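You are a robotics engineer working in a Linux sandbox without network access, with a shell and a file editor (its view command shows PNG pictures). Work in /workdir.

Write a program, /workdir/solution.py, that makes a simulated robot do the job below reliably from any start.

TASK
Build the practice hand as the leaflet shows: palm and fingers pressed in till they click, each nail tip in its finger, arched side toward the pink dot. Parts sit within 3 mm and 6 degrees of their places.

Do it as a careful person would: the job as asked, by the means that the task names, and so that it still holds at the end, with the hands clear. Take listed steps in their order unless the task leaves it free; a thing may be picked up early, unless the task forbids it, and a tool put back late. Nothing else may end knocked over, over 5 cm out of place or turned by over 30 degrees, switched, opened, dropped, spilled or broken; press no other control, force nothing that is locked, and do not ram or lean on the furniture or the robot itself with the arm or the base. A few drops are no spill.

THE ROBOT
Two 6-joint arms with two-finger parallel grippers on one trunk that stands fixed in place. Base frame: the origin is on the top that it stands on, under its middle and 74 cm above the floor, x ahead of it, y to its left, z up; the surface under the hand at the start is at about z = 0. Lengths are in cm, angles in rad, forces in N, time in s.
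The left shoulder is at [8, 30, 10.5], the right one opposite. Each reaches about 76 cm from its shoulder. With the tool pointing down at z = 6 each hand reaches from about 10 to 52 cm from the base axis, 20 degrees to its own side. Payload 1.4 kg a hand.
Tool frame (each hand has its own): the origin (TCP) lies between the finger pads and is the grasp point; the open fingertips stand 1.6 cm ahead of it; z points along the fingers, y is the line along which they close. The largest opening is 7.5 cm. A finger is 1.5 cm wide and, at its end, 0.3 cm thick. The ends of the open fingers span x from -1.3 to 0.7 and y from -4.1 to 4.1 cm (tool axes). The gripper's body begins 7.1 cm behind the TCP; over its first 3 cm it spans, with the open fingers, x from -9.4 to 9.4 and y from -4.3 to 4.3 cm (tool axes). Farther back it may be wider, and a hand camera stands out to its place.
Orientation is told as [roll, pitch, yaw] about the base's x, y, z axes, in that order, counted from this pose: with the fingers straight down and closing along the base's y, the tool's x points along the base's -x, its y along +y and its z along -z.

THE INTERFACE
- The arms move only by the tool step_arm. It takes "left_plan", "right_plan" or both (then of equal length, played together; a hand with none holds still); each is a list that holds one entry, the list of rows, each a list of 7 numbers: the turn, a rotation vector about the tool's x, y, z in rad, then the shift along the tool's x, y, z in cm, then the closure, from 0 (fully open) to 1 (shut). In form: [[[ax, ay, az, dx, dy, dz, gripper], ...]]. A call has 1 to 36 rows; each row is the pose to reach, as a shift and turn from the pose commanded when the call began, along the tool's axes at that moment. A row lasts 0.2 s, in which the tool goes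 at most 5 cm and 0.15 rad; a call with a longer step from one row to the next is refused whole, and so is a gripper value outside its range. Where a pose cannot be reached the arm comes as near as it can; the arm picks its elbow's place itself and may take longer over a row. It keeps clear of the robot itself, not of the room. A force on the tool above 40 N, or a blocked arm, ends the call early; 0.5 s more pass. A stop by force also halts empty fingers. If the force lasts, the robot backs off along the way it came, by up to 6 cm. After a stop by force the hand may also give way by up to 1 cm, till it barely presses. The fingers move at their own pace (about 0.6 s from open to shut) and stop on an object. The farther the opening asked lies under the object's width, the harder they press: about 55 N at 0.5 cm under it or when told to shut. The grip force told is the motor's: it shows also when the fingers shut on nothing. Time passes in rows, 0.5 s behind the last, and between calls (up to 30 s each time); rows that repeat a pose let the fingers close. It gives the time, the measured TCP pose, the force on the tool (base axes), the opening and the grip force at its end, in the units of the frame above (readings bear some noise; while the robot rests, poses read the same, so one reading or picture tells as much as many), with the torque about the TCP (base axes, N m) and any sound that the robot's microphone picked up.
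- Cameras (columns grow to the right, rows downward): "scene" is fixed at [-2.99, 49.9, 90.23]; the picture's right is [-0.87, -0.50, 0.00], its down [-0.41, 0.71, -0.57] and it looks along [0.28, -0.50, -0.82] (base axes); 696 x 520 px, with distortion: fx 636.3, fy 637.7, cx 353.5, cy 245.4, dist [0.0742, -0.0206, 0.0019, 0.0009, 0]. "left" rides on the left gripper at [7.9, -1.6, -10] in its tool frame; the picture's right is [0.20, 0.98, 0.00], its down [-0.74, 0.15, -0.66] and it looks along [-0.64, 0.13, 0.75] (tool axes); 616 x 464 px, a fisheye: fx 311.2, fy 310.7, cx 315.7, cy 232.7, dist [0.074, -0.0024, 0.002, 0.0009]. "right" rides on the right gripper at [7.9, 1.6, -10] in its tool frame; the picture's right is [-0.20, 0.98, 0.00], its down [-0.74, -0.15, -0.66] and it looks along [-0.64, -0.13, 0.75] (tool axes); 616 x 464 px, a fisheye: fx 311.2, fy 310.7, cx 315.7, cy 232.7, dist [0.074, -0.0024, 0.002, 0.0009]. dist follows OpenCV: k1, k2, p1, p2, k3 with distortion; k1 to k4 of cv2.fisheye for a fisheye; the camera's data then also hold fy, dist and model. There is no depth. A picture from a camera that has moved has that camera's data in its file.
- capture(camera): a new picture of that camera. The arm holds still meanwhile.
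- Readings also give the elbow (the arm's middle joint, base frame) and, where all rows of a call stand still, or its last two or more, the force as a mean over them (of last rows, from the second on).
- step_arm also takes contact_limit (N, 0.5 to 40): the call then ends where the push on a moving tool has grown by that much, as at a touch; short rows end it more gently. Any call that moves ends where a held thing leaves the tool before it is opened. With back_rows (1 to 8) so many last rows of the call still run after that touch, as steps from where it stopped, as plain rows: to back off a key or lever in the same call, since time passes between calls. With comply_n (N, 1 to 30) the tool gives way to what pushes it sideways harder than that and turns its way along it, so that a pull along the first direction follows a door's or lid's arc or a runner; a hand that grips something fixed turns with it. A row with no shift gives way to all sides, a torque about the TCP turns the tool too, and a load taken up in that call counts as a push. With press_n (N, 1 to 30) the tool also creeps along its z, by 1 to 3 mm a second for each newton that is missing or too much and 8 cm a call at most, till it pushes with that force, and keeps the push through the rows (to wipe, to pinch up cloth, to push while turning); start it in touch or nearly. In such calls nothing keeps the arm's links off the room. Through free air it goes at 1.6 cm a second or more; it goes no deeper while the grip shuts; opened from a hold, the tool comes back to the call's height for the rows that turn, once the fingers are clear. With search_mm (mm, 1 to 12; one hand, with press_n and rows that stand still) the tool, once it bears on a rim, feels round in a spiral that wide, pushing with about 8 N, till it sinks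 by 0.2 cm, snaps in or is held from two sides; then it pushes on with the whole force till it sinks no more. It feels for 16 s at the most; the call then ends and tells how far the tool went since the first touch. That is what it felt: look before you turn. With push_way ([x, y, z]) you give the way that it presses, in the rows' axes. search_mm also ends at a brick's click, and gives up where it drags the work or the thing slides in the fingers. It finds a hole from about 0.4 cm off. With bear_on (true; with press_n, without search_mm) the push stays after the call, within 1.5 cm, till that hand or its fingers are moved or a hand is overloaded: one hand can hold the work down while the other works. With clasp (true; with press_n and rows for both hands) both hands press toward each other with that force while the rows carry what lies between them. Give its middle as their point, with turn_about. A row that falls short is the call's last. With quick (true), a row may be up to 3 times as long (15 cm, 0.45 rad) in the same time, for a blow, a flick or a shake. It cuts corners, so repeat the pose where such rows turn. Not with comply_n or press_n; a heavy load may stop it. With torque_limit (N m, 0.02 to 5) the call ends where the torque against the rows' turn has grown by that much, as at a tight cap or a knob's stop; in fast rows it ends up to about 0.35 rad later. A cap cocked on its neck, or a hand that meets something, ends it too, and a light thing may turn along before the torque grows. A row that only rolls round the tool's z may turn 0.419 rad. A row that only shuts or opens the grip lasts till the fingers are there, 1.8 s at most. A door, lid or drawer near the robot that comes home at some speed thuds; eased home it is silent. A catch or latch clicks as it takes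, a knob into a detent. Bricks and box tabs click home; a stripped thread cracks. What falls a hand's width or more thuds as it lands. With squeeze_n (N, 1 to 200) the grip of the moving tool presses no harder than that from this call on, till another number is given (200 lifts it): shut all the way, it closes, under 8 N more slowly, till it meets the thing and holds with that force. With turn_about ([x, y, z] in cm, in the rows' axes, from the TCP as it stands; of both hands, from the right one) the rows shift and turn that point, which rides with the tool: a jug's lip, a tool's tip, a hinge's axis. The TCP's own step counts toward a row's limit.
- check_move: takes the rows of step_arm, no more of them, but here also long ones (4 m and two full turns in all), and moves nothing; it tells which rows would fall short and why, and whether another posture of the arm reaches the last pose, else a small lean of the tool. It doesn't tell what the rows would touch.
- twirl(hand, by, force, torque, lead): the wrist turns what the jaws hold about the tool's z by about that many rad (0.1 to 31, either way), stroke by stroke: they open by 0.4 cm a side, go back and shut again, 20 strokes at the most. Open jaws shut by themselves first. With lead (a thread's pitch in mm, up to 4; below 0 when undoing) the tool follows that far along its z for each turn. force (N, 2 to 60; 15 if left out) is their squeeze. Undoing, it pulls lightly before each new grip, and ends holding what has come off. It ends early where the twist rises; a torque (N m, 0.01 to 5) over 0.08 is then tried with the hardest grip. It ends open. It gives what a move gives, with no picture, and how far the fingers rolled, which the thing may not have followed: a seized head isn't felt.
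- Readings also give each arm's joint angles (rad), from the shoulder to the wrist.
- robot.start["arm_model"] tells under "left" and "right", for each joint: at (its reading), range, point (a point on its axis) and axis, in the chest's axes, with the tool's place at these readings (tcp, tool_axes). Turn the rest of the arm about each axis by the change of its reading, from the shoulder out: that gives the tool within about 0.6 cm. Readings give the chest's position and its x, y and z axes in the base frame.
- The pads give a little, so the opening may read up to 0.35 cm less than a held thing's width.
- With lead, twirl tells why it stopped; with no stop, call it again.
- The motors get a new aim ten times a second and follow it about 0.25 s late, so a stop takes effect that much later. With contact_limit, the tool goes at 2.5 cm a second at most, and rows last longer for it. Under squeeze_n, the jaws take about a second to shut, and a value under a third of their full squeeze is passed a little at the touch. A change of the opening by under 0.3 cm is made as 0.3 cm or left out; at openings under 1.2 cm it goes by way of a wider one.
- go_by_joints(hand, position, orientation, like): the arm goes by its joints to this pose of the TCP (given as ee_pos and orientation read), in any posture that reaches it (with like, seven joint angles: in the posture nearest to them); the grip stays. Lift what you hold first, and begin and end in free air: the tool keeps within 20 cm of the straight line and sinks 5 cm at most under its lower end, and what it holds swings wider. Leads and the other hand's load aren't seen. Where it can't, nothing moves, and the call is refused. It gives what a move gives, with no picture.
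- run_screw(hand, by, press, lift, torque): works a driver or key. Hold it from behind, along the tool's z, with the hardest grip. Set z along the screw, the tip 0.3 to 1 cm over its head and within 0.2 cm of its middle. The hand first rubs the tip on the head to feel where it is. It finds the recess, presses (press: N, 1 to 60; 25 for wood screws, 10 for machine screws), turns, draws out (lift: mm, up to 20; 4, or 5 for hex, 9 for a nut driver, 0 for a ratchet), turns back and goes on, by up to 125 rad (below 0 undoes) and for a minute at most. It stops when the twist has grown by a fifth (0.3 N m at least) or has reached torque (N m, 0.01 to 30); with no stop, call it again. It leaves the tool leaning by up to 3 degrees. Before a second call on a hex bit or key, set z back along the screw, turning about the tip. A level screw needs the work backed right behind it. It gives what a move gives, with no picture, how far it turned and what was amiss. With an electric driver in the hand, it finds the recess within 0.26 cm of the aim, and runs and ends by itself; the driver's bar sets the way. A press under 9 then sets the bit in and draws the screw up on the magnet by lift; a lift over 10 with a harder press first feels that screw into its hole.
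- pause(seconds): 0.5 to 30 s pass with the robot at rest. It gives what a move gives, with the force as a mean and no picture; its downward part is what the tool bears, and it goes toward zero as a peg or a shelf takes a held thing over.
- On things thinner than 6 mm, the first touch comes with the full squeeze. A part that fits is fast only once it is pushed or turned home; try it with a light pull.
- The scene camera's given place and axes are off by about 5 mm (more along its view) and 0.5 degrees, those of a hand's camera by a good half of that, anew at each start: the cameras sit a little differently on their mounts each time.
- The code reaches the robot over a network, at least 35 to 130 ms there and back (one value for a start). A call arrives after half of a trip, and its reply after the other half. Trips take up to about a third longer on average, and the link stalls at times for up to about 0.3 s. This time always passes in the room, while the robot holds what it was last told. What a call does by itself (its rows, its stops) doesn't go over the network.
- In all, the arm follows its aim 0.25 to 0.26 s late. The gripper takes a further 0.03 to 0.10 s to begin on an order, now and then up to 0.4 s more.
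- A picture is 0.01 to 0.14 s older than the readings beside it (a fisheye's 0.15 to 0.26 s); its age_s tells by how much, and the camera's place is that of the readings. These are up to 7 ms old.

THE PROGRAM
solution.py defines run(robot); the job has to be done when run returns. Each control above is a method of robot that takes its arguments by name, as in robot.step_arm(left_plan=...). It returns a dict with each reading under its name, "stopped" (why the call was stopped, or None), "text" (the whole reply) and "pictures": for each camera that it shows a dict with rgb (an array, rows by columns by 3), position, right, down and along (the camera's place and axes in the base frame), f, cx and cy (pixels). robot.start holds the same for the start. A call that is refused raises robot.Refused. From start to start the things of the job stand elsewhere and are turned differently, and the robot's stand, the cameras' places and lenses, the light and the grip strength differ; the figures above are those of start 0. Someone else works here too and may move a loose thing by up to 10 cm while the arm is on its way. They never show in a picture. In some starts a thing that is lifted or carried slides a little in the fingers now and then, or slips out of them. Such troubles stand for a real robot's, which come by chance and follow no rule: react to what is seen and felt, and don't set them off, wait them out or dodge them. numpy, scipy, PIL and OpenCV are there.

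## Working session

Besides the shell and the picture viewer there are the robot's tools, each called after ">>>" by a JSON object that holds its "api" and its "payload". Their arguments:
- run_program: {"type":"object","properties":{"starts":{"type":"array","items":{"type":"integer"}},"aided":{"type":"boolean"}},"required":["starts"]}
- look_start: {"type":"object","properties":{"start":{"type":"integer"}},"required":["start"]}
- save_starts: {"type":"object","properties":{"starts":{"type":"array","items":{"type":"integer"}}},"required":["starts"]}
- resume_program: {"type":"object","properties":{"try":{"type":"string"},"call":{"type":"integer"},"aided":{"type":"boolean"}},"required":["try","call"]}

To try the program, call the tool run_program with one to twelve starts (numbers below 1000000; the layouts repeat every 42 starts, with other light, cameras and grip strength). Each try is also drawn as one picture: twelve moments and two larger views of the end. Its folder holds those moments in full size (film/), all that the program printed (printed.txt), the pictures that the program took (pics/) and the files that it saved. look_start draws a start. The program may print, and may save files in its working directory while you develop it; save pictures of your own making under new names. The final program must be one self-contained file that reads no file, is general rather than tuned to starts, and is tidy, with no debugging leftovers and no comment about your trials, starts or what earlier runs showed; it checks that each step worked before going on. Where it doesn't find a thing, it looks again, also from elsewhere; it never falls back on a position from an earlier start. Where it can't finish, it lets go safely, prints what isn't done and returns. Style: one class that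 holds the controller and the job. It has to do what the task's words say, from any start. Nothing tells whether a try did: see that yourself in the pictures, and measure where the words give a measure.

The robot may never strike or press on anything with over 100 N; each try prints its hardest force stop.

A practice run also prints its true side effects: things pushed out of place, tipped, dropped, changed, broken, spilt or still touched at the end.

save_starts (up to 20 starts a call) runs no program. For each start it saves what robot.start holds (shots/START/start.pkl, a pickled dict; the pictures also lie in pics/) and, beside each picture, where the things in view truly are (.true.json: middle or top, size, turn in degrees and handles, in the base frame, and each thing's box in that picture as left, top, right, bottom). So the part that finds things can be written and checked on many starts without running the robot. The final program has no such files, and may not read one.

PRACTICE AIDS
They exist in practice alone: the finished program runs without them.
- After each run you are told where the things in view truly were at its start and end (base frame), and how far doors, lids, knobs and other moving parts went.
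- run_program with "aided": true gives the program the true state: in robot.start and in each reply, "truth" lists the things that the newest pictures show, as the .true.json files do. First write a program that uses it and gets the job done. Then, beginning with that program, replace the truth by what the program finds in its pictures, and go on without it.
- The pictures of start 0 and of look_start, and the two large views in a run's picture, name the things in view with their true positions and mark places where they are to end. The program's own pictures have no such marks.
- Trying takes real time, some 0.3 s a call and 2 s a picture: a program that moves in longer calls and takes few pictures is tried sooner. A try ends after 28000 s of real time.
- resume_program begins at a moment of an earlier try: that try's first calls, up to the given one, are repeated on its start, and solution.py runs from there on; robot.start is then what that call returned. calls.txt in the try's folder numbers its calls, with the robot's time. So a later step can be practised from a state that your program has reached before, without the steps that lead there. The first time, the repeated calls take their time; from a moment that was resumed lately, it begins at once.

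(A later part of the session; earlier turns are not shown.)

```bash
cd /workdir/dev; cat p70_hands.py p80_job.py
```

```text
    # ------------------------------------------------------------ taking and handing over

    def close_in(self, arm, part, hold):
        """Brings the jaws to a hold on a part, by sight."""
        def tool(back=0.0):
            return self.where(part) @ hold.T @ shift(0, 0, -back)

        subject = part.parent if getattr(part.parent, "name", "").endswith("rack") else part
        eyes = [arm, part.parent] if self.is_arm(part.parent) else [arm]
        self.ready_jaws(arm, hold.opening)
        self.travel(arm, self.joints_for(arm, tool(4)), [self.joints_for(arm, tool())])
        if not self.study(eyes, subject, self.family(part), SLIGHT):
            subject.sure = False
            raise Trouble(f"the {part.name} isn't where it was")
        subject.sure = True
        if self.room(arm, self.joints_for(arm, tool()), [part]) < -0.25:
            raise Trouble(f"no room for the jaws at the {part.name}")
        flip, trim = pose(rx(np.pi)), np.zeros(3)
        run = self.run_up(arm, tool(2.2) @ flip, flip, oval(1, 1, 0, count=600))
        for start, back, near, strokes in ((3.2, 2.2, 0.4, 3), (2.2, 0, 0.2, 4)):
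            for _ in range(strokes):
                self.peck(arm, np.array([tool(start), tool(back)]) @ shift(*trim), run)
                self.settle()
                miss = app(inv(tool(back)), self.where(arm)[:3, 3])
                print('   close_in miss', back, miss * 10)  # DEV
                trim -= 0.75 * miss * (1 if back or miss[2] > -0.5 else np.array([1, 1, 0]))
                if norm(miss) < near and abs(miss @ tool()[2, :3]) < 0.7 * near or norm(miss) > 3:
                    break
            if norm(miss) > 1.75 * near:
                self.glide(arm, tool(4))
                raise Trouble(f"the jaws don't get to the {part.name}")

    def grasp(self, arm, part, hold):
        T = inv(self.where(arm)) @ self.where(part)
        arm.closure = 1.0
        for squeeze, rows in ((5, 7), (hold.squeeze, 3)):
            self.play({arm.name: [arm.aim] * rows}, squeeze_n=squeeze)
        print('   grasp width', arm.opening, hold.width)  # DEV
        if not max(hold.width - 0.7, 0.05) < arm.opening < hold.width + 0.4:
            (part.parent or part).sure = False
            self.release(arm, hold.opening)
            raise Trouble(f"the jaws didn't close on the {part.name}")
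        self.put(part, arm, shift(0, -app(T, hold.point)[1], 0) @ T, IN_SEAT)
        self.loosen(part, self.in_hand(part))
        arm.held, arm.hold = part, hold

    def release(self, arm, opening):
        """Opens the jaws and draws them back."""
        arm.held = arm.hold = None
        self.set_jaws(arm, opening)
        self.glide(arm, self.where(arm) @ shift(0, 0, -4))

    @staticmethod
    def in_hand(part, slide=1, pivot=1, twisted=1):
        """How far a held part may have slid, pivoted and twisted between the pads."""
        into = adjoint(inv(part.T) @ shift(0.05, 0, 0.85))
        return into @ np.diag(np.square([0.15 * slide, 0.08, 0.15 * slide, 0.045 * twisted, 0.09 * pivot, 0.045 * twisted])) @ into.T

    def check_held(self, eyes, part, about=()):
        """Sees how a part sits in the jaws; it may have slid, or be gone."""
        arm, wider = part.parent, [self.in_hand(part, 2, 4, 1), self.in_hand(part, 3, 2, 4)] * 14
        if not self.study(eyes, part, about, self.in_hand(part), wider):
            if arm.opening < 0.6:
                arm.held = arm.hold = None
                self.lose(part)
            raise Trouble(f"the {part.name} doesn't show in the jaws")

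    def pick(self, arm, part, hold):
        self.close_in(arm, part, hold)
        self.grasp(arm, part, hold)
        self.glide(arm, shift(0, 0, 1.6) @ self.where(arm), pace=0.1)
        self.glide(arm, shift(0, 0, 2) @ self.where(arm))
        self.check_held([arm], part)

    def present_hold(self, arm):
        return SimpleNamespace(**dict(vars(arm.hold), T=inv(arm.held.T)))

    def hand_over(self, giver, plan):
        part, taker = giver.held, self.other(giver)
        self.travel(giver, self.joints_for(giver, plan.place @ plan.given.T))
        self.check_held([giver], part)
        self.close_in(taker, part, plan.taken)
        self.grasp(taker, part, plan.taken)
        self.release(giver, plan.given.opening)
        self.check_held([taker, giver], part)

    def lay_down(self, arm):
        """Sets the held part down on a free spot of the table."""
        part, hold = arm.held, self.present_hold(arm)
        rest = self.resting_place(arm, part, hold)
        if rest is None:
            raise Trouble(f"no way to set the {part.name} down")
        self.travel(arm, self.joints_for(arm, shift(0, 0, 4) @ rest @ hold.T))
        self.glide(arm, shift(0, 0, -0.3) @ rest @ hold.T, pace=0.12)
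        self.settle()
        rest[:2, 3] = self.where(part)[:2, 3]
        self.lay_found(part, rest, 0.4, 0.05)
        part.sure = False
        self.release(arm, hold.opening)

    def shove(self, part):
        """Pushes a part that can't be taken as it lies."""
        plan = part.parent is None and self.plan_shove(part)
        if not plan:
            raise Trouble(f"no way to take the {part.name}", 3)
        print('shove', plan.arm.name, '%.1f' % plan.cost, plan.stroke, fmt(twist(inv(self.where(part)) @ plan.after)))  # DEV
        self.close_in(plan.arm, part, plan.hold)
        end = shift(*plan.stroke) @ self.where(plan.arm)
        self.lay_found(part, plan.after, 1.0, 0.2)
        part.sure = False
        self.glide(plan.arm, end, pace=0.12)
        self.glide(plan.arm, shift(*-unit(plan.stroke)) @ end, shift(*(4 * Z - unit(plan.stroke))) @ end)
        self.ready_jaws(plan.arm, FULL_OPENING)

    # ------------------------------------------------------------ seating

    def run_up(self, arm, top, held, aside):
        """A joint motion to lead into a stroke down the z of `top`, so that no joint sticks or turns back in it."""
        ends = self.joints_for(arm, top @ np.array([np.eye(4), shift(0, 0, -1)]) @ held)
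        offsets = self.rng.uniform(-1, 1, (600, 6)) * [0.25, 0.25, 0.5, 0.04, 0.04, 0.06]
        offsets[:, :3] += 0.55 * aside + 1.3 * Z
        runs, slope = ends[0] - self.joints_for(arm, top @ nudge(offsets) @ held), ends[1] - ends[0]
        along = np.where(abs(slope) > 0.003, runs * np.sign(slope), abs(runs))
        merit = np.minimum(along / [0.012, 0.02, 0.02, 0.02, 0.02, 0.02], 1).sum(1)
        merit += 100 * np.minimum(margin(ends[0] - runs) - 0.02, 0) + 8 * np.minimum(self.room(arm, ends[0] - runs) - 0.4, 0)
        return runs[merit.argmax()]

    def peck(self, arm, tools, run):
        """One smooth stroke through two tool poses, after drawing back by the run-up."""
        lag = np.where(run < 0, *self.lags(arm, arm.q))
        top, bottom = self.joints_for(arm, tools, lag)
        back = np.linspace(arm.q, top, 3)[1:].tolist() + np.linspace(top, top - run, 4)[1:].tolist()
        stroke = np.linspace(top, bottom, max(5, int(3.5 * norm(tools[1, :3, 3] - tools[0, :3, 3]))))[1:]
        rows = np.vstack([back, top - run, np.linspace(top - run, top, 7)[1:], stroke, bottom])
        return self.play({arm.name: np.vstack([self.led(arm, rows[:6]), rows[6:] + lag])})

    def offset(self, part):
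        return twist(inv(self.seat_pose(part)) @ self.where(part))

    def is_in(self, part):
        offset = self.offset(part)
        return offset[2] < SEATS[part.name].depth - 0.3 and norm(offset[:2]) < 0.22

    def wriggle(self, arm, part):
        """Bears lightly on a part that has caught the rim of its seat, and turns it to and fro till it slips in."""
        start = self.where(part)
        give = self.pushing(arm, arm.q, start[:3, 3], -3 * Z)
        for before, after in zip((0, 1, -1, 2, -2, 3), (1, -1, 2, -2, 3, -3)):
            tools = start @ pose(rz(0.05 * np.linspace(before, after, 5)[1:])) @ inv(part.T)
            self.play({arm.name: np.clip(self.led(arm, self.joints_for(arm, tools)) + give, LOW, HIGH)})
            print('   wriggle', after, fmt(self.offset(part) - SEATS[part.name].depth * np.eye(6)[2]))  # DEV
            if self.is_in(part) or norm(self.offset(part)[:2]) > 0.3:
                break

    def enter(self, arm, part, eyes):
        """Pecks at a seat till the part is in its mouth, correcting by sight after each stroke."""
        place, trim, aloft = SEATS[part.name], np.zeros(6), True
        about = self.family(self.things[place.base])
        mouth = shift(0, 0, place.depth)
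        run = self.run_up(arm, self.seat_pose(part) @ mouth, inv(part.T), place.aside)
        for attempt in range(10):
            heights, front = ((0.8, 0.4), 2 * place.lean) if aloft else ((0.25, -0.65), 0)
            frames = self.seat_pose(part) @ mouth @ pose(None, np.outer(heights, Z) - front * Y)
            self.peck(arm, frames @ nudge(trim) @ shift(0, 0 if aloft else place.lean, 0) @ inv(part.T), run)
            self.settle()
            miss = twist(inv(frames[1]) @ self.where(part))
            self.recognise([self.capture(eye.name) for eye in eyes], part, about, self.in_hand(part))
            offset = self.offset(part) - twist(mouth)
            print('   peck', attempt, 'miss', fmt(miss), 'off', fmt(offset))  # DEV
            if not aloft and not self.is_in(part) and offset[2] < -0.06 and norm(offset[:2]) < 0.15:
                self.wriggle(arm, part)
            if self.is_in(part):
                return
            if offset[2] > (1.6 if aloft else 0.6) or norm(trim[:3]) > 2.5 or (aloft and attempt == 3):
                break
            trim -= 0.7 * miss * (1 if aloft else np.array([1, 1, 0, 0, 0, 0.5]))
            aloft &= norm(miss[:3]) > 0.5
        self.glide(arm, shift(0, 0, 2.5) @ self.where(arm))
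        raise Trouble(f"the {part.name} doesn't go into its place")

    def press(self, arm, tool, point, forces):
        """Bears down on a point in ever harder pulses, till a click is heard or the tool slides past its due pose."""
        q, self.sounds = self.joints_for(arm, tool), []
        give, most = self.pushing(arm, q, point, -Z), LONGEST_LEAD / self.compliance(arm, q, point)
        for force in np.unique(np.minimum(forces, most)):
            pulse = np.r_[np.arange(2, force - 2, 3.5), force, force - 1, force, np.arange(force - 3, 2, -4.5), 2, 2]
            whole = self.play({arm.name: np.clip(q + pulse[:, None] * give, LOW, HIGH)})
            print('   press %.0f' % force, 'c %.2f' % (24 / most), (self.where(arm) - tool)[:3, 3] * 10, self.sounds)  # DEV
            if "snap" in self.sounds or not whole or (tool - self.where(arm))[2, 3] > 0.45:
                break

    def clicked(self):
        return [sound for sound in self.sounds if sound != "thud"][-1:] == ["snap"]

    def insert(self, arm):
        part, other = arm.held, self.other(arm)
        place = SEATS[part.name]
        base = self.things[place.base]
        turned = part.kind.turns[self.place_costs(arm, part, [self.present_hold(arm)]).argmin()]
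        self.put(part, arm, part.T @ inv(turned), IN_SEAT)
        self.loosen(part, self.in_hand(part))

        def tool(height, aside=0.0, yaw=0.0):
            return self.seat_pose(part) @ pose(rz(yaw), height * Z + aside * place.aside) @ inv(part.T)

        way = self.joints_for(arm, np.array([tool(place.depth + 2.3, 1.5), tool(place.depth), tool(0), tool(0) @ shift(0, 0, -4)]))
        self.travel(arm, way[0], way)
        mouth = self.seat_pose(part) @ shift(0, 0, place.depth)
        points = app(mouth, np.stack(grid([-0.6, 0.6], [-0.5], [0.1, 0.8, 1.5]), -1))
        own = unit((tool(place.depth) @ self.cameras[arm.name].T)[:3, 3] - mouth[:3, 3])
        for reach in ((11, 20), (20, 28)):
            if self.watch(other, points, reach, (0.15, 0.9), [part], self.arm_balls(arm, way),
                          lambda ways: norm(np.cross(ways, own)) - 0.5 * ways @ mouth[:3, 1]):
                break
        eyes, about = [arm, other], self.family(base)
        self.check_held(eyes, part, about)
        if not self.shows(base):
            self.things["stand"].sure = False
            raise Trouble(f"the {base.name} isn't where it was")
        self.glide(arm, tool(place.depth + 1.5, 0.5))
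        self.sounds, part.maybe_seated = [], True
        self.enter(arm, part, eyes)
        for attempt in range(3):
            height, yaw = self.offset(part)[[2, 5]]
            ease = 0.2 * (attempt > 0 and height < place.depth - 0.8)
            self.follow({arm.name: self.line(arm, tool(height + ease, 0, yaw), tool(-0.3, 0, yaw))}, 0.12, learn=False)
            self.study(eyes, part, about, self.in_hand(part))
            print('   down', fmt(self.offset(part)))  # DEV
            if self.offset(part)[2] < 0.4:
                break
        height = self.offset(part)[2]
        if height > place.depth - 0.3 or norm(self.offset(part)[:2]) > 0.3:
            self.glide(arm, shift(0, 0, place.depth + 2 - height) @ self.where(arm))
            raise Trouble(f"the {part.name} doesn't slide into its place")
        if place.clicks and not self.clicked():
            self.press(arm, shift(0, 0, -height) @ self.where(arm), self.seat_pose(part)[:3, 3], GRIP_FORCES)
        self.put(part, base, place.T, UNSEATED)
        self.release(arm, arm.hold.opening)
        self.settle()
        self.judge([self.capture(eye.name) for eye in eyes], part, height)

    def judge(self, pics, part, highest):
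        """Sees whether a part is in its seat, how high it stands there, and whether it is home."""
        place, heights = SEATS[part.name], np.arange(0, max(highest, 0) + 0.25, 0.35)
        base, merits = self.things[place.base], []
        for height in heights:
            self.put(part, base, place.T @ shift(0, 0, height), UNSEATED)
            merits.append(self.quality(self.match(pics, self.family(part)), part) if len(heights) > 1 else 1)
        self.put(part, base, place.T @ shift(0, 0, heights[np.argmax(merits)]), UNSEATED)
        if not self.recognise(pics, part, self.family(part), UNSEATED):
            self.lose(part)
            raise Trouble(f"the {part.name} doesn't show in its place")
        offset = self.offset(part)
        print('   released', fmt(offset), self.sounds)  # DEV
        part.home = self.clicked() if place.clicks else offset[2] < 0.15
        part.home &= norm(offset[:3]) < 0.3 and norm(offset[3:5]) < 0.1
        part.sure = True
        if part.home:
            self.put(part, base, place.T, IN_SEAT)

    def inspect_seat(self, part):
        """Takes a fresh look at a part's seat, with a free hand."""
        place, seat = SEATS[part.name], self.seat_pose(part)
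        family = self.family(self.things[place.base])
        pic = self.look_at(app(seat, part.kind.balls[:, :3]), (14, 24), (0.1, 0.6), family, lambda ways: -ways @ seat[:3, 1])
        if pic is not None:
            self.judge([pic], part, place.depth)

    def push_home(self, part):
        """Presses on the top of a part that stands in its seat, with shut jaws."""
        pushes, place = part.kind.pushes, SEATS[part.name]
        costs = {hand: self.push_costs(arm, part, pushes) for hand, arm in self.arms.items()}
        arm = self.arms[min(costs, key=lambda hand: costs[hand].min())]
        if not np.isfinite(costs[arm.name].min()):
            raise Trouble(f"no way to press on the {part.name}")
        push, height = pushes[costs[arm.name].argmin()], self.offset(part)[2]
        print('   push', arm.name, '%.1f' % costs[arm.name].min(), push.T[:3, 2], push.T[:3, 0])  # DEV
        self.close_in(arm, part, push)
        tool = shift(0, 0, -HOVER - height) @ self.where(part) @ push.T
        self.follow({arm.name: self.line(arm, tool)}, 0.1, learn=False)
        self.press(arm, tool, app(self.where(part), push.point), TOP_FORCES if place.clicks else (4,))
        self.glide(arm, shift(0, 0, 1.5) @ self.where(arm), shift(0, 0, 1.5) @ self.where(arm) @ shift(0, 0, -3))
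        self.inspect_seat(part)

    # ------------------------------------------------------------ the job

    def advance(self, part):
        """Does the next thing that brings a part nearer to its place."""
        if not self.things["stand"].sure:
            return self.locate(self.things["stand"])
        if self.is_arm(part.parent):
            arm, hold = part.parent, self.present_hold(part.parent)
            cost = self.place_costs(arm, part, [hold]).min()
            plan = cost > 5.5 and self.plan_handover(arm, part, [hold], np.zeros(1))
            print('held %.1f' % cost, plan and '%.1f' % plan.cost)  # DEV
            if plan and plan.cost < cost:
                return self.hand_over(arm, plan)
            return self.insert(arm) if cost < 9 else self.lay_down(arm)
        base = self.things[SEATS[part.name].base]
        if part.parent is base:
            return self.push_home(part) if part.sure else self.inspect_seat(part)
        if not self.is_found(part) and part.maybe_seated:
            part.maybe_seated = False
            return self.inspect_seat(part)
        if not (self.is_found(part) and (part.parent or part).sure):
            self.locate(part)
        choice = self.choose_pick(part)
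        if choice.hold is None:
            return self.shove(part)
        print('pick', part.name, choice.arm.name, '%.1f' % choice.cost, 'tool z', choice.hold.T[:3, 2], 'y', choice.hold.T[:3, 1])  # DEV
        return self.pick(choice.arm, part, choice.hold)

    def mount(self, part):
        tries = TRIES
        while tries > 0:
            tries -= 1
            try:
                self.advance(part)
            except Trouble as trouble:
                print(f"{part.name}: {trouble}")
                tries -= trouble.weight - 1
                self.shunned += [(arm, self.where(arm)) for arm in self.arms.values()]
            if part.home:
                self.shunned = []
                return
        raise Trouble(f"the {part.name} couldn't be put in its place")

    def stand_clear(self):
        """Sets down what is still held, and takes both hands away from the work."""
        for _ in range(3):
            for arm in self.arms.values():
                try:
                    if arm.held is not None:
                        self.lay_down(arm)
                    self.park(arm)
                except Trouble as trouble:
                    print(trouble)

    def build(self):
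        try:
            self.survey()
            self.checkpoint('survey')  # DEV
            for name in SEATS:
                self.mount(self.things[name])
                self.checkpoint(name)  # DEV
        except Trouble as trouble:
            print(trouble)
        self.stand_clear()
        missing = [name for name in SEATS if not self.things[name].home]
        print("Not done: " + ", ".join(missing) if missing else "The hand is built.")


def run(robot):
    HandBuilder(robot).build()
```

```bash
cd /workdir/dev; cat dev.py whole.py build.py lib.py ed.py seg.sh; cat truth.py
```

```text
from lib import *
from truth import truth
def truth_things(tr):
    "name -> world pose, in my frames"
    out={}; R=lambda t:rz(t['yaw']*d2r); med=[]
    for t in tr:
        n=t['name']; c=np.array(t['centre'],float); flat=pose(R(t),[c[0],c[1],0])
        if n=='hand stand': out['stand']=flat
        elif 'leaflet' in n: out['leaflet']=flat@shift(0,-9.65,0)
        elif 'rack' in n or n=='wrist piece': out[n]=flat
        elif n=='wrist cuff': out['cuff']=flat
        elif n=='palm': out[n]=pose(R(t)@rx(1.655),c)@shift(1.3,0,-4)
        elif n=='thumb': out[n]=pose(R(t)@rx(86*d2r)@rz(.18),c)@shift(.55,0,-2.2)
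        elif n=='short finger': out[n]=pose(R(t)@rx(-np.pi/2),c)@shift(0,0,-2.2)
        elif 'nail' in n and 'tip rack' not in out: out['tip rack']=flat@shift(-3.4*(list(NAIL_TONES).index(n.split()[0])-2),0,0)
    return out
KID={id(k):n for n,k in KINDS.items()}
class Pick(pickle.Pickler):
    def persistent_id(s,o): return KID.get(id(o))
class Unpick(pickle.Unpickler):
    def persistent_load(s,n): return KINDS[n]
def snap(run,n,cls=None):
    d,P,args=Unpick(open(rundir(run)+f'/s{int(n):03d}.pkl','rb')).load(); cls=cls or Quiet; s=cls.__new__(cls); vars(s).update(d); s.snapping=False
    pics=[s.develop(p['name'],dict(p,rgb=cv2.imdecode(p['png'],1))) for p in P]; s.lenses={h:pics[0] for h in SIDE}; return s,pics,args
class Counter:
    def __init__(s,robot,n=0): s.r=robot; s.n=n; s.start=robot.start; s.Refused=robot.Refused
    def __getattr__(s,k):
        f=getattr(s.r,k)
        def g(**kw):
            s.n+=1; r=f(**kw)
            new={x:r[x] for x in r if x not in s.start and x not in('truth','pictures','text','taken') and 'mean' not in x and 'joints allow' not in x and 'so far' not in x}
            if new or r.get('stopped'): print('      !',s.n,k,r.get('stopped'),new)
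            return r
        return g
class Dev(HandBuilder):
    n=0
    def save_pic(s,pic,tag,**kw):
        d={k:v for k,v in pic.items() if k not in('soft','items','balls')}; cam=s.cameras[pic['name']]
        d.update(tag=tag,eye=s.where(cam),mount=cam.T,gains=s.gains[pic['name']],arms={h:dict(q=a.q,aim=a.aim,opening=a.opening,T=s.where(a)) for h,a in s.arms.items()},things={t.name:s.where(t) for t in s.found()},time=s.reply['time'],**kw)
        pickle.dump(d,open(f'p{s.n:03d}.pkl','wb')); s.n+=1
    shots=0
    def snapshot(s,pics,*args):
        if pics[0] is None or not s.snapping: return
        d={k:v for k,v in vars(s).items() if k not in('robot','fit','lenses','reply')}
        P=[dict({k:v for k,v in p.items() if k not in('soft','items','balls','rgb')},png=cv2.imencode('.png',p['rgb'])[1]) for p in pics]
        with open(f's{s.shots+1:03d}.pkl','wb') as f: Pick(f).dump((d,P,args))
    snapping=True
    def seen(s,pics,fit,body,attempt):
        q=s.quality(fit,body); s.shots+=1
        print(f'      look {s.shots} {body.name[:6]} q{q:.2f} try{attempt} strain {fit.strain:.0f}',' '.join(f'{i.pic["name"][0]}:{i.body.name[:4]}{i.score*100:.0f}/{i.count}' for i in fit.items if i.count>15))
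        ims=[]
        for p in pics:
            c=project(p,app(inv(s.where(s.cameras[p['name']]))@s.where(body),body.kind.mesh.corners)); m=(c.max(0)+c.min(0))/2; r=max((c.max(0)-c.min(0)).max()*0.6,55)
            m=np.clip(m,r if r<230 else 230,[616-min(r,230),464-min(r,230)])
            ims.append(draw(p,fit.items,400,np.r_[m-r,m+r],f'{s.shots} {p["name"]}',rad=10))
        cv2.imwrite(f'l{s.shots:03d}.jpg',sheet(ims,2))
    def overlay(s,pic,text):
        s.shots+=1; items=[i for i in s.stage(pic) if not s.is_arm(i.body)]; cv2.imwrite(f'l{s.shots:03d}.jpg',draw(pic,items,616,[0,0,616,464],f'{s.shots} {text}',rad=8))
    def searched(s,pic,things,finds):
        s.overlay(pic,'search'); out=[]
        for t in things:
            f=sorted([x[:2] for x in finds if x[2] is t])[::-1]
            if f: out.append(t.name[:5]+('+' if t.T is not None else '-')+','.join('%.1f/%.0f'%(a,b*100) for a,b in f[:2]))
        print(f'      search {s.shots}',' '.join(out))
    def leaflet_seen(s,pic,best):
        t=s.things['leaflet']; t.T=best[1]; s.overlay(pic,'leaflet'); t.T=None; print(f'      leaflet {s.shots} {best[0]:.2f}')
    def compare(s,tr):
        W=truth_things(tr); out=[]
        for n,t in s.things.items():
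            if t.parent is not None: continue
            if t.T is None: out.append(n[:5]+':LOST')
            elif n in W:
                c=t.kind.mesh.corners.mean(0); out.append('%s:%.1f,%.0f'%(n[:5],norm(app(t.T,c)-app(W[n],c)),min(norm(rlog((inv(W[n])@t.T@M)[:3,:3])) for M in t.kind.turns)/d2r))
        print('errors',' '.join(out))
    def from_truth(s,tr):
        W=truth_things(tr)
        s.unseen=[]
        for n,k in KINDS.items():
            if n in W: s.lay(s.things[n],W[n],0.3,0.04)
        for n,(rack,T) in RACKED.items():
            if rack in W: s.put(s.things[n],s.things[rack],T,IN_SEAT)
    def checkpoint(s,tag):
        d={k:v for k,v in vars(s).items() if k not in('robot','fit')}; d['calls']=s.robot.n; f=open(f'c_{tag.replace(" ","_")}.pkl','wb'); Pick(f).dump(d); f.close(); print(f'== checkpoint {tag}: call {s.robot.n} t={s.reply["time"]:.0f}',flush=True)
        if tag=='survey': s.compare(truth(start_no()%42))
    @classmethod
    def restore(c,robot,run,tag):
        s=c.__new__(c); d=Unpick(open(rundir(run)+f'/c_{tag.replace(" ","_")}.pkl','rb')).load(); s.robot=Counter(robot,d.pop('calls')); vars(s).update(d)
        for t in s.things.values(): t.kind=KINDS[t.name]
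        return s
class Quiet(Dev):
    def seen(s,pics,fit,body,attempt): s.last=(s.quality(fit,body),attempt,fit)
    def searched(s,pic,things,finds): s.finds=finds
def start_no(): return int(os.getcwd().split('start')[-1])
def quiet(f):
    "full log to log.txt, only the gist to stdout"
    import contextlib,traceback
    with open('log.txt','w',buffering=1) as o, contextlib.redirect_stdout(o):
        try: f()
        except Exception: traceback.print_exc(file=o)
    L=open('log.txt').read().splitlines()
    print('\n'.join([l[:110] for l in L if not l.startswith((' ','==','pick','held','errors','shove'))][-14:]+[l for l in L if l.startswith('==')][-1:]))
import sys; sys.path.insert(0,'/workdir/dev')
import lib; lib.TRIES=12
from dev import *
def run(robot):
    quiet(lambda: Dev(Counter(robot)).build())
import glob
def source():
    s=''.join(open(f).read() for f in sorted(glob.glob('/workdir/dev/p[0-9][0-9]_*.py')))
    return ''.join(l for l in s.splitlines(True) if not l.rstrip().endswith('# DEV'))
if __name__=='__main__':
    open('/workdir/solution.py','w').write(source())
import os; os.environ["OMP_NUM_THREADS"]=os.environ["OPENBLAS_NUM_THREADS"]="1"
# dev: everything of the final program plus helpers
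import glob,pickle,time,sys,os
import linecache
_src=''.join(open(f).read() for f in sorted(glob.glob('/workdir/dev/p[0-9][0-9]_*.py')))
linecache.cache['all']=(len(_src),None,_src.splitlines(True),'all'); exec(compile(_src,'all','exec'))
np.set_printoptions(precision=3,suppress=True,linewidth=200)
NS=SimpleNamespace; d2r=np.pi/180
def rundir(run): return sorted(glob.glob(f"/workdir/runs/{run}*"),key=len)[0]
def load(run,i): return pickle.load(open(rundir(run)+f'/p{i:03d}.pkl','rb'))
def sheet(ims,cols):
    h=max(i.shape[0] for i in ims); w=max(i.shape[1] for i in ims); rows=-(-len(ims)//cols); S=np.zeros((rows*h,cols*w,3),np.uint8)
    for k,i in enumerate(ims): S[k//cols*h:k//cols*h+i.shape[0],k%cols*w:k%cols*w+i.shape[1]]=i
    return S
def show(ims,cols,name='a'): cv2.imwrite(f'/workdir/out/{name}.png',sheet(ims,cols))
def draw(pic,items=(),size=400,box=None,text='',pad=12,dots=True,rad=12):
    im=(255*(pic['rgb'][:,:,::-1]/255.)**0.75).astype(np.uint8); P=[]
    for it in items:
        if it.pic is not pic and it.pic['rgb'] is not pic['rgb']: continue
        if hasattr(it,'points') and len(it.points.point): P.append((project(pic,app(it.T,it.points.local)),misfit(it,0.8)[1]))
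        elif not hasattr(it,'points'):
            p=seen_outline(it,2.5); P.append((p.pixel,np.full(len(p.pixel),-1)))
    if box is None:
        uv=np.vstack([p for p,_ in P]) if P and sum(len(p) for p,_ in P) else np.array([[0,0],[im.shape[1],im.shape[0]]]); box=np.r_[uv.min(0)-pad,uv.max(0)+pad]
    box=np.clip(np.array(box).astype(int),0,[im.shape[1],im.shape[0]]*2); sc=size/max(box[2]-box[0],box[3]-box[1],1)
    im=cv2.resize(im[box[1]:box[3],box[0]:box[2]],None,fx=sc,fy=sc,interpolation=cv2.INTER_CUBIC)
    for uv,w in P if dots else ():
        for p,a in zip(uv,w): cv2.circle(im,tuple(np.rint(((p-box[:2]+.5)*sc-.5)*16).astype(int)),rad,(0,255,0) if a>0.5 else (0,0,255) if a>=0 else (255,255,0),-1,cv2.LINE_AA,4)
    im=im[::-1,::-1].copy() if pic['model']=='fisheye' else im
    cv2.putText(im,text,(3,14),0,0.45,(0,255,255),1); return im
def fmt(x): return '(%5.1f %5.1f %5.1f|%4.1f %4.1f %4.1f)'%(*(x[:3]*10),*(x[3:]/d2r))
def camera_pose(pic):
    return pose(rexp(rlog(np.transpose([pic["right"], pic["down"], pic["along"]]))), pic["position"])


def sub(f,a,b,n=1):
    f='/workdir/dev/'+f; s=open(f).read(); assert s.count(a)>=1,(f,a); open(f,'w').write(s.replace(a,b) if n==0 else s.replace(a,b,n))
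def cut(f,a,b,new):
    "replace from the start of a up to the start of b (None: the end)"
    f='/workdir/dev/'+f; s=open(f).read(); i=s.index(a); j=len(s) if b is None else s.index(b,i); open(f,'w').write(s[:i]+new+s[j:])
#!/bin/bash
# seg.sh run_startK from_checkpoint [lines]
sed -E 's/ [lr]:[a-z ]{3,4}[0-9]+\/[0-9]+//g' /workdir/runs/$1/log.txt | awk -v a="== checkpoint $2" 'index($0,a)==1{f=1} f' | sed -E 's/ +/ /g; s/close_in miss/ci/; s/ strain / s/' | awk '{ if ($1=="look" || $1=="ci") printf "%s;", $0; else print $0 }' | head -${3:-60} | cut -c1-${W:-260}
import json,glob,os
import numpy as np
def truth(s):
    out=[]
    for c in ('scene','left','right'):
        for t in json.load(open(f'/workdir/shots/{s}/pics/000_{c}.true.json'))['things']:
            if not any(o['name']==t['name'] and o['centre']==t['centre'] for o in out): out.append(t)
    if not any(t['name']=='hand stand' for t in out) and os.path.exists('/workdir/dev/stands.json'):
        p=json.load(open('/workdir/dev/stands.json')).get(str(s%42))
        if p: out.append(dict(name='hand stand',centre=p+[3.8],yaw=-90))
    return out
```

```bash
cd /workdir/runs; grep -H -E "left the tool|slipped|thud" 0{29,30,31,32}*/log.txt | cut -c1-260; ls 032_start27 | head -30; cat 032_start27/printed.txt | tail -5; cat /workdir/dev/blind.py /workdir/dev/mock.py | head -90
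```

```text
029_start7/log.txt:      ! 282 step_arm stopped in row 11 (right hand): the held thing left the tool; the commanded pose is now the measured one {'heard': 'thud', 'stopped in row 11 (right hand)': 'the held thing left the tool; the commanded pose is now the me
029_start7/log.txt:palm: the right arm was stopped: stopped in row 11 (right hand): the held thing left the tool; the commanded pose is now the measured one
032_start4/log.txt:      ! 260 step_arm stopped in row 7 (left hand): the held thing left the tool; the commanded pose is now the measured one {'stopped in row 7 (left hand)': 'the held thing left the tool; the commanded pose is now the measured one'}
032_start4/log.txt:palm: the palm slipped out of the left hand
032_start4/log.txt:      ! 580 step_arm None {'heard': 'thud'}
032_start7/log.txt:      ! 190 step_arm stopped in row 5 (left hand): the held thing left the tool; the commanded pose is now the measured one {'stopped in row 5 (left hand)': 'the held thing left the tool; the commanded pose is now the measured one'}
032_start7/log.txt:palm: the palm slipped out of the left hand
c_blue_nail.pkl
c_cuff.pkl
c_index_finger.pkl
c_middle_finger.pkl
c_palm.pkl
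c_purple_nail.pkl
c_red_nail.pkl
c_ring_finger.pkl
c_short_finger.pkl
c_survey.pkl
c_teal_nail.pkl
c_thumb.pkl
c_wrist_piece.pkl
c_yellow_nail.pkl
calls.txt
film
film.png
l001.jpg
l002.jpg
l003.jpg
l004.jpg
l005.jpg
l006.jpg
l007.jpg
l008.jpg
l009.jpg
l010.jpg
l011.jpg
l012.jpg
l013.jpg
short finger: the jaws don't get to the short finger
short finger: the jaws don't get to the short finger
short finger: the jaws don't get to the short finger
The hand is built.
== checkpoint blue nail: call 1102 t=1943
from dev import *
from mock import Mock
import io,contextlib
class Blind(Dev):
    "perfect arms and eyes: tests planning only"
    def setup(s,n):
        s.from_truth(truth(n)); s.t=0; s.width=0; s.notes=[]; s.unseen=placed([BACK_WALL],s.things['stand'].T)
        for a in s.arms.values(): a.q=a.aim=s.rest_postures(a)[0]; a.synced=True; a.friction*=1e-6; a.error*=0
        for t in s.things.values(): t.sure=True
    def play(s,aims,**o):
        for h,rows in aims.items():
            a=s.arms[h]; rows=s.short_rows(a,rows); a.q=a.aim=rows[-1]; s.t+=0.2*len(rows)+.5
            if margin(rows).min()<-0.01 and 'squeeze_n' not in o: s.notes.append('LIMIT%.2f'%margin(rows).min())
            a.opening=FULL_OPENING*(1-a.closure) if a.closure<1 else s.width
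        return True
    def follow(s,ways,pace=1.0,hold=2,learn=True): return super().follow(ways,pace,hold,False)
    def grasp(s,arm,part,hold): s.width=hold.width if arm.held is None else arm.opening; return super().grasp(arm,part,hold)
    def settle(s): s.t+=.6
    def capture(s,n): s.t+=2; return None
    def recognise(s,*a,**k): return True
    def shows(s,*a): return True
    def locate(s,p): p.sure=True
    def match(s,*a): return NS(items=[])
    def press(s,*a): s.sounds=['snap']
    def watch(s,arm,*a,**k):
        r=super().watch(arm,*a,**k)
        if not r: s.notes.append('noeye')
        return r
    def hand_over(s,*a): s.notes.append('H'); return super().hand_over(*a)
    def push_home(s,*a): s.width=0; return super().push_home(*a)
    def shove(s,*a): s.width=0; s.notes.append('S'); return super().shove(*a)
    def lay_down(s,*a): s.notes.append('L'); return super().lay_down(*a)
    def insert(s,arm):
        s.notes.append('%s%.1f'%(arm.name[0]+'E'*(arm.hold.cost==3),s.place_costs(arm,arm.held,[s.present_hold(arm)]).min())); return super().insert(arm)
    def advance(s,p):
        try: super().advance(p)
        except Trouble as e:
            s.notes.append('<'+str(e)[:22]+'>')
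            if sum(n[0]=='<' for n in s.notes)>2: raise RuntimeError('x')
            raise
if __name__=='__main__':
  for n in map(int,sys.argv[1:]):
    s=Blind(Mock(n)); s.setup(n); out=[]; t0=time.time()
    for step in STEPS:
        for name in step:
            p=s.things[name]; s.notes=[]
            try:
                if not s.is_found(p): raise Trouble('?')
                with contextlib.redirect_stdout(io.StringIO()): s.mount(p)
                if SEATS[name].clicks:
                    c=min(s.push_costs(a,p,p.kind.pushes).min() for a in s.arms.values())
                    if c>2.5: s.notes.append('push%.1f'%c)
            except (Trouble,RuntimeError) as e:
                s.notes.append('FAIL' if s.notes else '?'); s.put(p,s.things[SEATS[name].base],SEATS[name].T,IN_SEAT); s.shunned=[]
                for a in s.arms.values(): a.q=a.aim=s.rest_postures(a)[0]; a.held=None
            out.append(name[:2]+':'+','.join(s.notes))
    print(n,' '.join(out),'%.0f/%.0f'%(s.t,time.time()-t0),flush=True)
from lib import *
import runpy
class Mock:
    class Refused(Exception): pass
    def __init__(s,n):
        s.start=pickle.load(open(f'/workdir/shots/{n}/start.pkl','rb')); s.t=0; s.w={h:7.5 for h in SIDE}; s.calls=0
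        s.T={h:pose(Rotation.from_euler('xyz',s.start[h+'_orientation']).as_matrix()@DOWN,s.start[h+'_ee_pos']) for h in SIDE}
    def reply(s):
        r=dict(s.start,stopped=None,time=s.t,text=''); s.calls+=1
        for h in SIDE: r[h+'_ee_pos']=s.T[h][:3,3].tolist(); r[h+'_orientation']=Rotation.from_matrix(s.T[h][:3,:3]@DOWN).as_euler('xyz').tolist(); r[h+'_grip_width']=s.w[h]
        return r
    def step_arm(s,**k):
        for h in SIDE:
            if h+'_plan' in k:
                R=np.array(k[h+'_plan'][0]); assert 1<=len(R)<=36 and 0<=R[:,6].min() and R[:,6].max()<=1; T=np.concatenate([[np.eye(4)],pose(rexp(R[:,:3]),R[:,3:6])]); d=twist(inv(T[:-1])@T[1:])
                assert norm(d[:,:3]).max()<5 and norm(d[:,3:]).max()<0.15,d
                assert margin(ik(h,s.T[h]@T)).min()>-0.035,ik(h,s.T[h]@T)
                s.T[h]=s.T[h]@T[-1]; s.w[h]=7.5*(1-R[-1,6]); n=len(R)
        s.t+=0.2*n+0.5; return s.reply()
    def go_by_joints(s,hand,position,orientation): s.T[hand]=pose(Rotation.from_euler('xyz',orientation).as_matrix()@DOWN,position); s.t+=1; return s.reply()
    def pause(s,seconds): s.t+=seconds; return s.reply()
    def capture(s,camera): return s.start
if __name__=='__main__':
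    n=int(sys.argv[1]); os.makedirs(f'/tmp/m_start{n}',exist_ok=True); os.chdir(f'/tmp/m_start{n}'); m=Mock(n); t=time.time(); runpy.run_path('/workdir/solution.py')['run'](m); print('sim',m.t,'calls',m.calls,'cpu',time.time()-t)
```

```bash
cd /workdir/dev; W=220 ./seg.sh 032_start4 wrist 14; echo; W=220 ./seg.sh 032_start7 wrist 14; sed -n '255,262p' ../runs/032_start4/calls.txt | cut -c1-200; sed -n '185,192p' ../runs/032_start7/calls.txt | cut -c1-200
```

```text
== checkpoint wrist piece: call 144 t=262
 search 26 palm+2.6/81,1.9/57
 look 27 palm q0.82 try0 s0;pick palm left 3.6 tool z [ 0. -1. -0.] y [0.199 0. 0.98 ]
 look 28 palm q0.79 try0 s7; ci 2.2 [1.624 2.142 1.383]; ci 0 [-1.443 -0.822 -2.741]; ci 0 [-1.983 -0.569 -0.35 ]; ci 0 [1.898 2.146 2.664]; ci 0 [-0.706 -1.567 -1.307]; ci 0 [0.585 0.36 0.342]; grasp width 6.66 6.55
 look 29 palm q0.78 try0 s1;held inf 7.0
 look 30 palm q0.78 try0 s0; look 31 palm q0.77 try0 s4; ci 2.2 [ 0.42 -2.145 -1.085]; ci 0 [-1.112 0.735 -1.173]; ci 0 [ 0.681 -0.069 0.488]; grasp width 3.15 3.0
 look 32 palm q0.77 try0 s2;held inf 4.4
 look 33 palm q0.76 try0 s0; look 34 palm q0.78 try0 s2; ci 2.2 [-1.609 -2.02 -0.398]; ci 2.2 [ 1.044 1.09 -0.438]; ci 0 [ 2.477 -0.195 -0.633]; ci 0 [-1.254 -0.981 0.054]; ci 0 [-2.766 -0.785 0.62 ]; ci 0 [ 1.821 -0.418
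 look 35 palm q0.41 try5 s5;held 1.8 False
 look 36 palm q0.50 try5 s25; look 37 palm q0.52 try5 s20; peck 0 miss ( -1.2 -3.1 -7.8|-1.0 0.8 0.3) off ( -1.0 -3.7 -4.9|-1.4 0.7 0.0)
 look 38 palm q0.51 try5 s23; peck 1 miss ( 2.3 -2.5 -0.7|-0.7 -0.1 -0.3) off ( 2.3 -2.0 -7.0|-0.6 -0.4 -0.5)
 look 39 palm q0.46 try5 s38; peck 2 miss ( -2.4 5.9 3.4| 0.8 0.1 0.5) off ( -0.9 5.4 -2.4| 0.9 -0.6 0.7)
 look 40 palm q0.49 try5 s12; peck 3 miss ( 0.6 -2.4 -1.4|-0.3 -0.1 -0.1) off ( 0.9 -2.3 -7.8|-0.2 -0.2 -0.1)
 look 41 palm q0.49 try5 s24; peck 4 miss ( 2.1 -1.2 -0.1|-0.2 0.4 -0.4) off ( 1.6 -0.8 -6.8|-0.2 0.5 -0.5)

== checkpoint wrist piece: call 166 t=346
 search 32 palm+2.6/82,2.5/82
 look 33 palm q0.82 try0 s1;pick palm left 5.3 tool z [ 0. -1. -0.] y [0.199 0. 0.98 ]
 look 34 palm q0.79 try0 s1; ci 2.2 [-1.465 0.231 -1.554]; ci 0 [-0.681 1.987 -0.65 ]; ci 0 [ 1.163 -1.823 1.882]; ci 0 [ 1.129 0.398 -1.641]; ci 0 [-1.51 -1.239 -0.866]; ci 0 [ 0.997 -0.832 1.881]; grasp width 6.62 6.55
 ! 190 step_arm stopped in row 5 (left hand): the held thing left the tool; the commanded pose is now the measured one {'stopped in row 5 (left hand)': 'the held thing left the tool; the commanded pose is now the measure
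palm: the palm slipped out of the left hand
 search 35 palm+2.5/82,1.4/36 thumb+2.2/100,1.7/46 short+2.4/100,1.6/43
 search 36 palm+2.6/81,1.4/30
 look 37 palm q0.81 try0 s1;pick palm left 4.7 tool z [ 0. -1. -0.] y [0.199 0. 0.98 ]
 look 38 palm q0.80 try0 s1; ci 2.2 [ 0.63 0.564 -1.189]; ci 0 [-0.132 0.216 1.116]; ci 0 [-0.746 -0.211 -0.617]; grasp width 6.51 6.55
 look 39 palm q0.80 try0 s0;held inf 4.2
 look 40 palm q0.77 try0 s0; look 41 palm q0.78 try0 s5; ci 2.2 [-0.823 3.411 0.834]; ci 2.2 [-0.383 0.973 1.853]; ci 0 [-0.059 0.388 -1.366]; grasp width 3.11 3.0
 look 42 palm q0.76 try0 s6;held 1.4 False
 look 43 palm q0.75 try0 s17; look 44 palm q0.77 try0 s11; peck 0 miss ( 3.7 -13.6 -1.6|-1.8 -0.6 0.8) off ( 4.2 -13.3 0.7|-1.5 -1.1 0.7)
255 455.2 s step_arm
256 456.3 s pause
257 456.3 s capture
258 456.4 s capture
259 460.2 s step_arm
260 462.2 s step_arm
261 466.3 s step_arm
262 467.1 s go_by_joints
185 384.0 s step_arm
186 385.2 s pause
187 387.8 s step_arm
188 389.0 s step_arm
189 391.2 s step_arm
190 392.6 s step_arm
191 393.5 s go_by_joints
192 397.7 s step_arm
```

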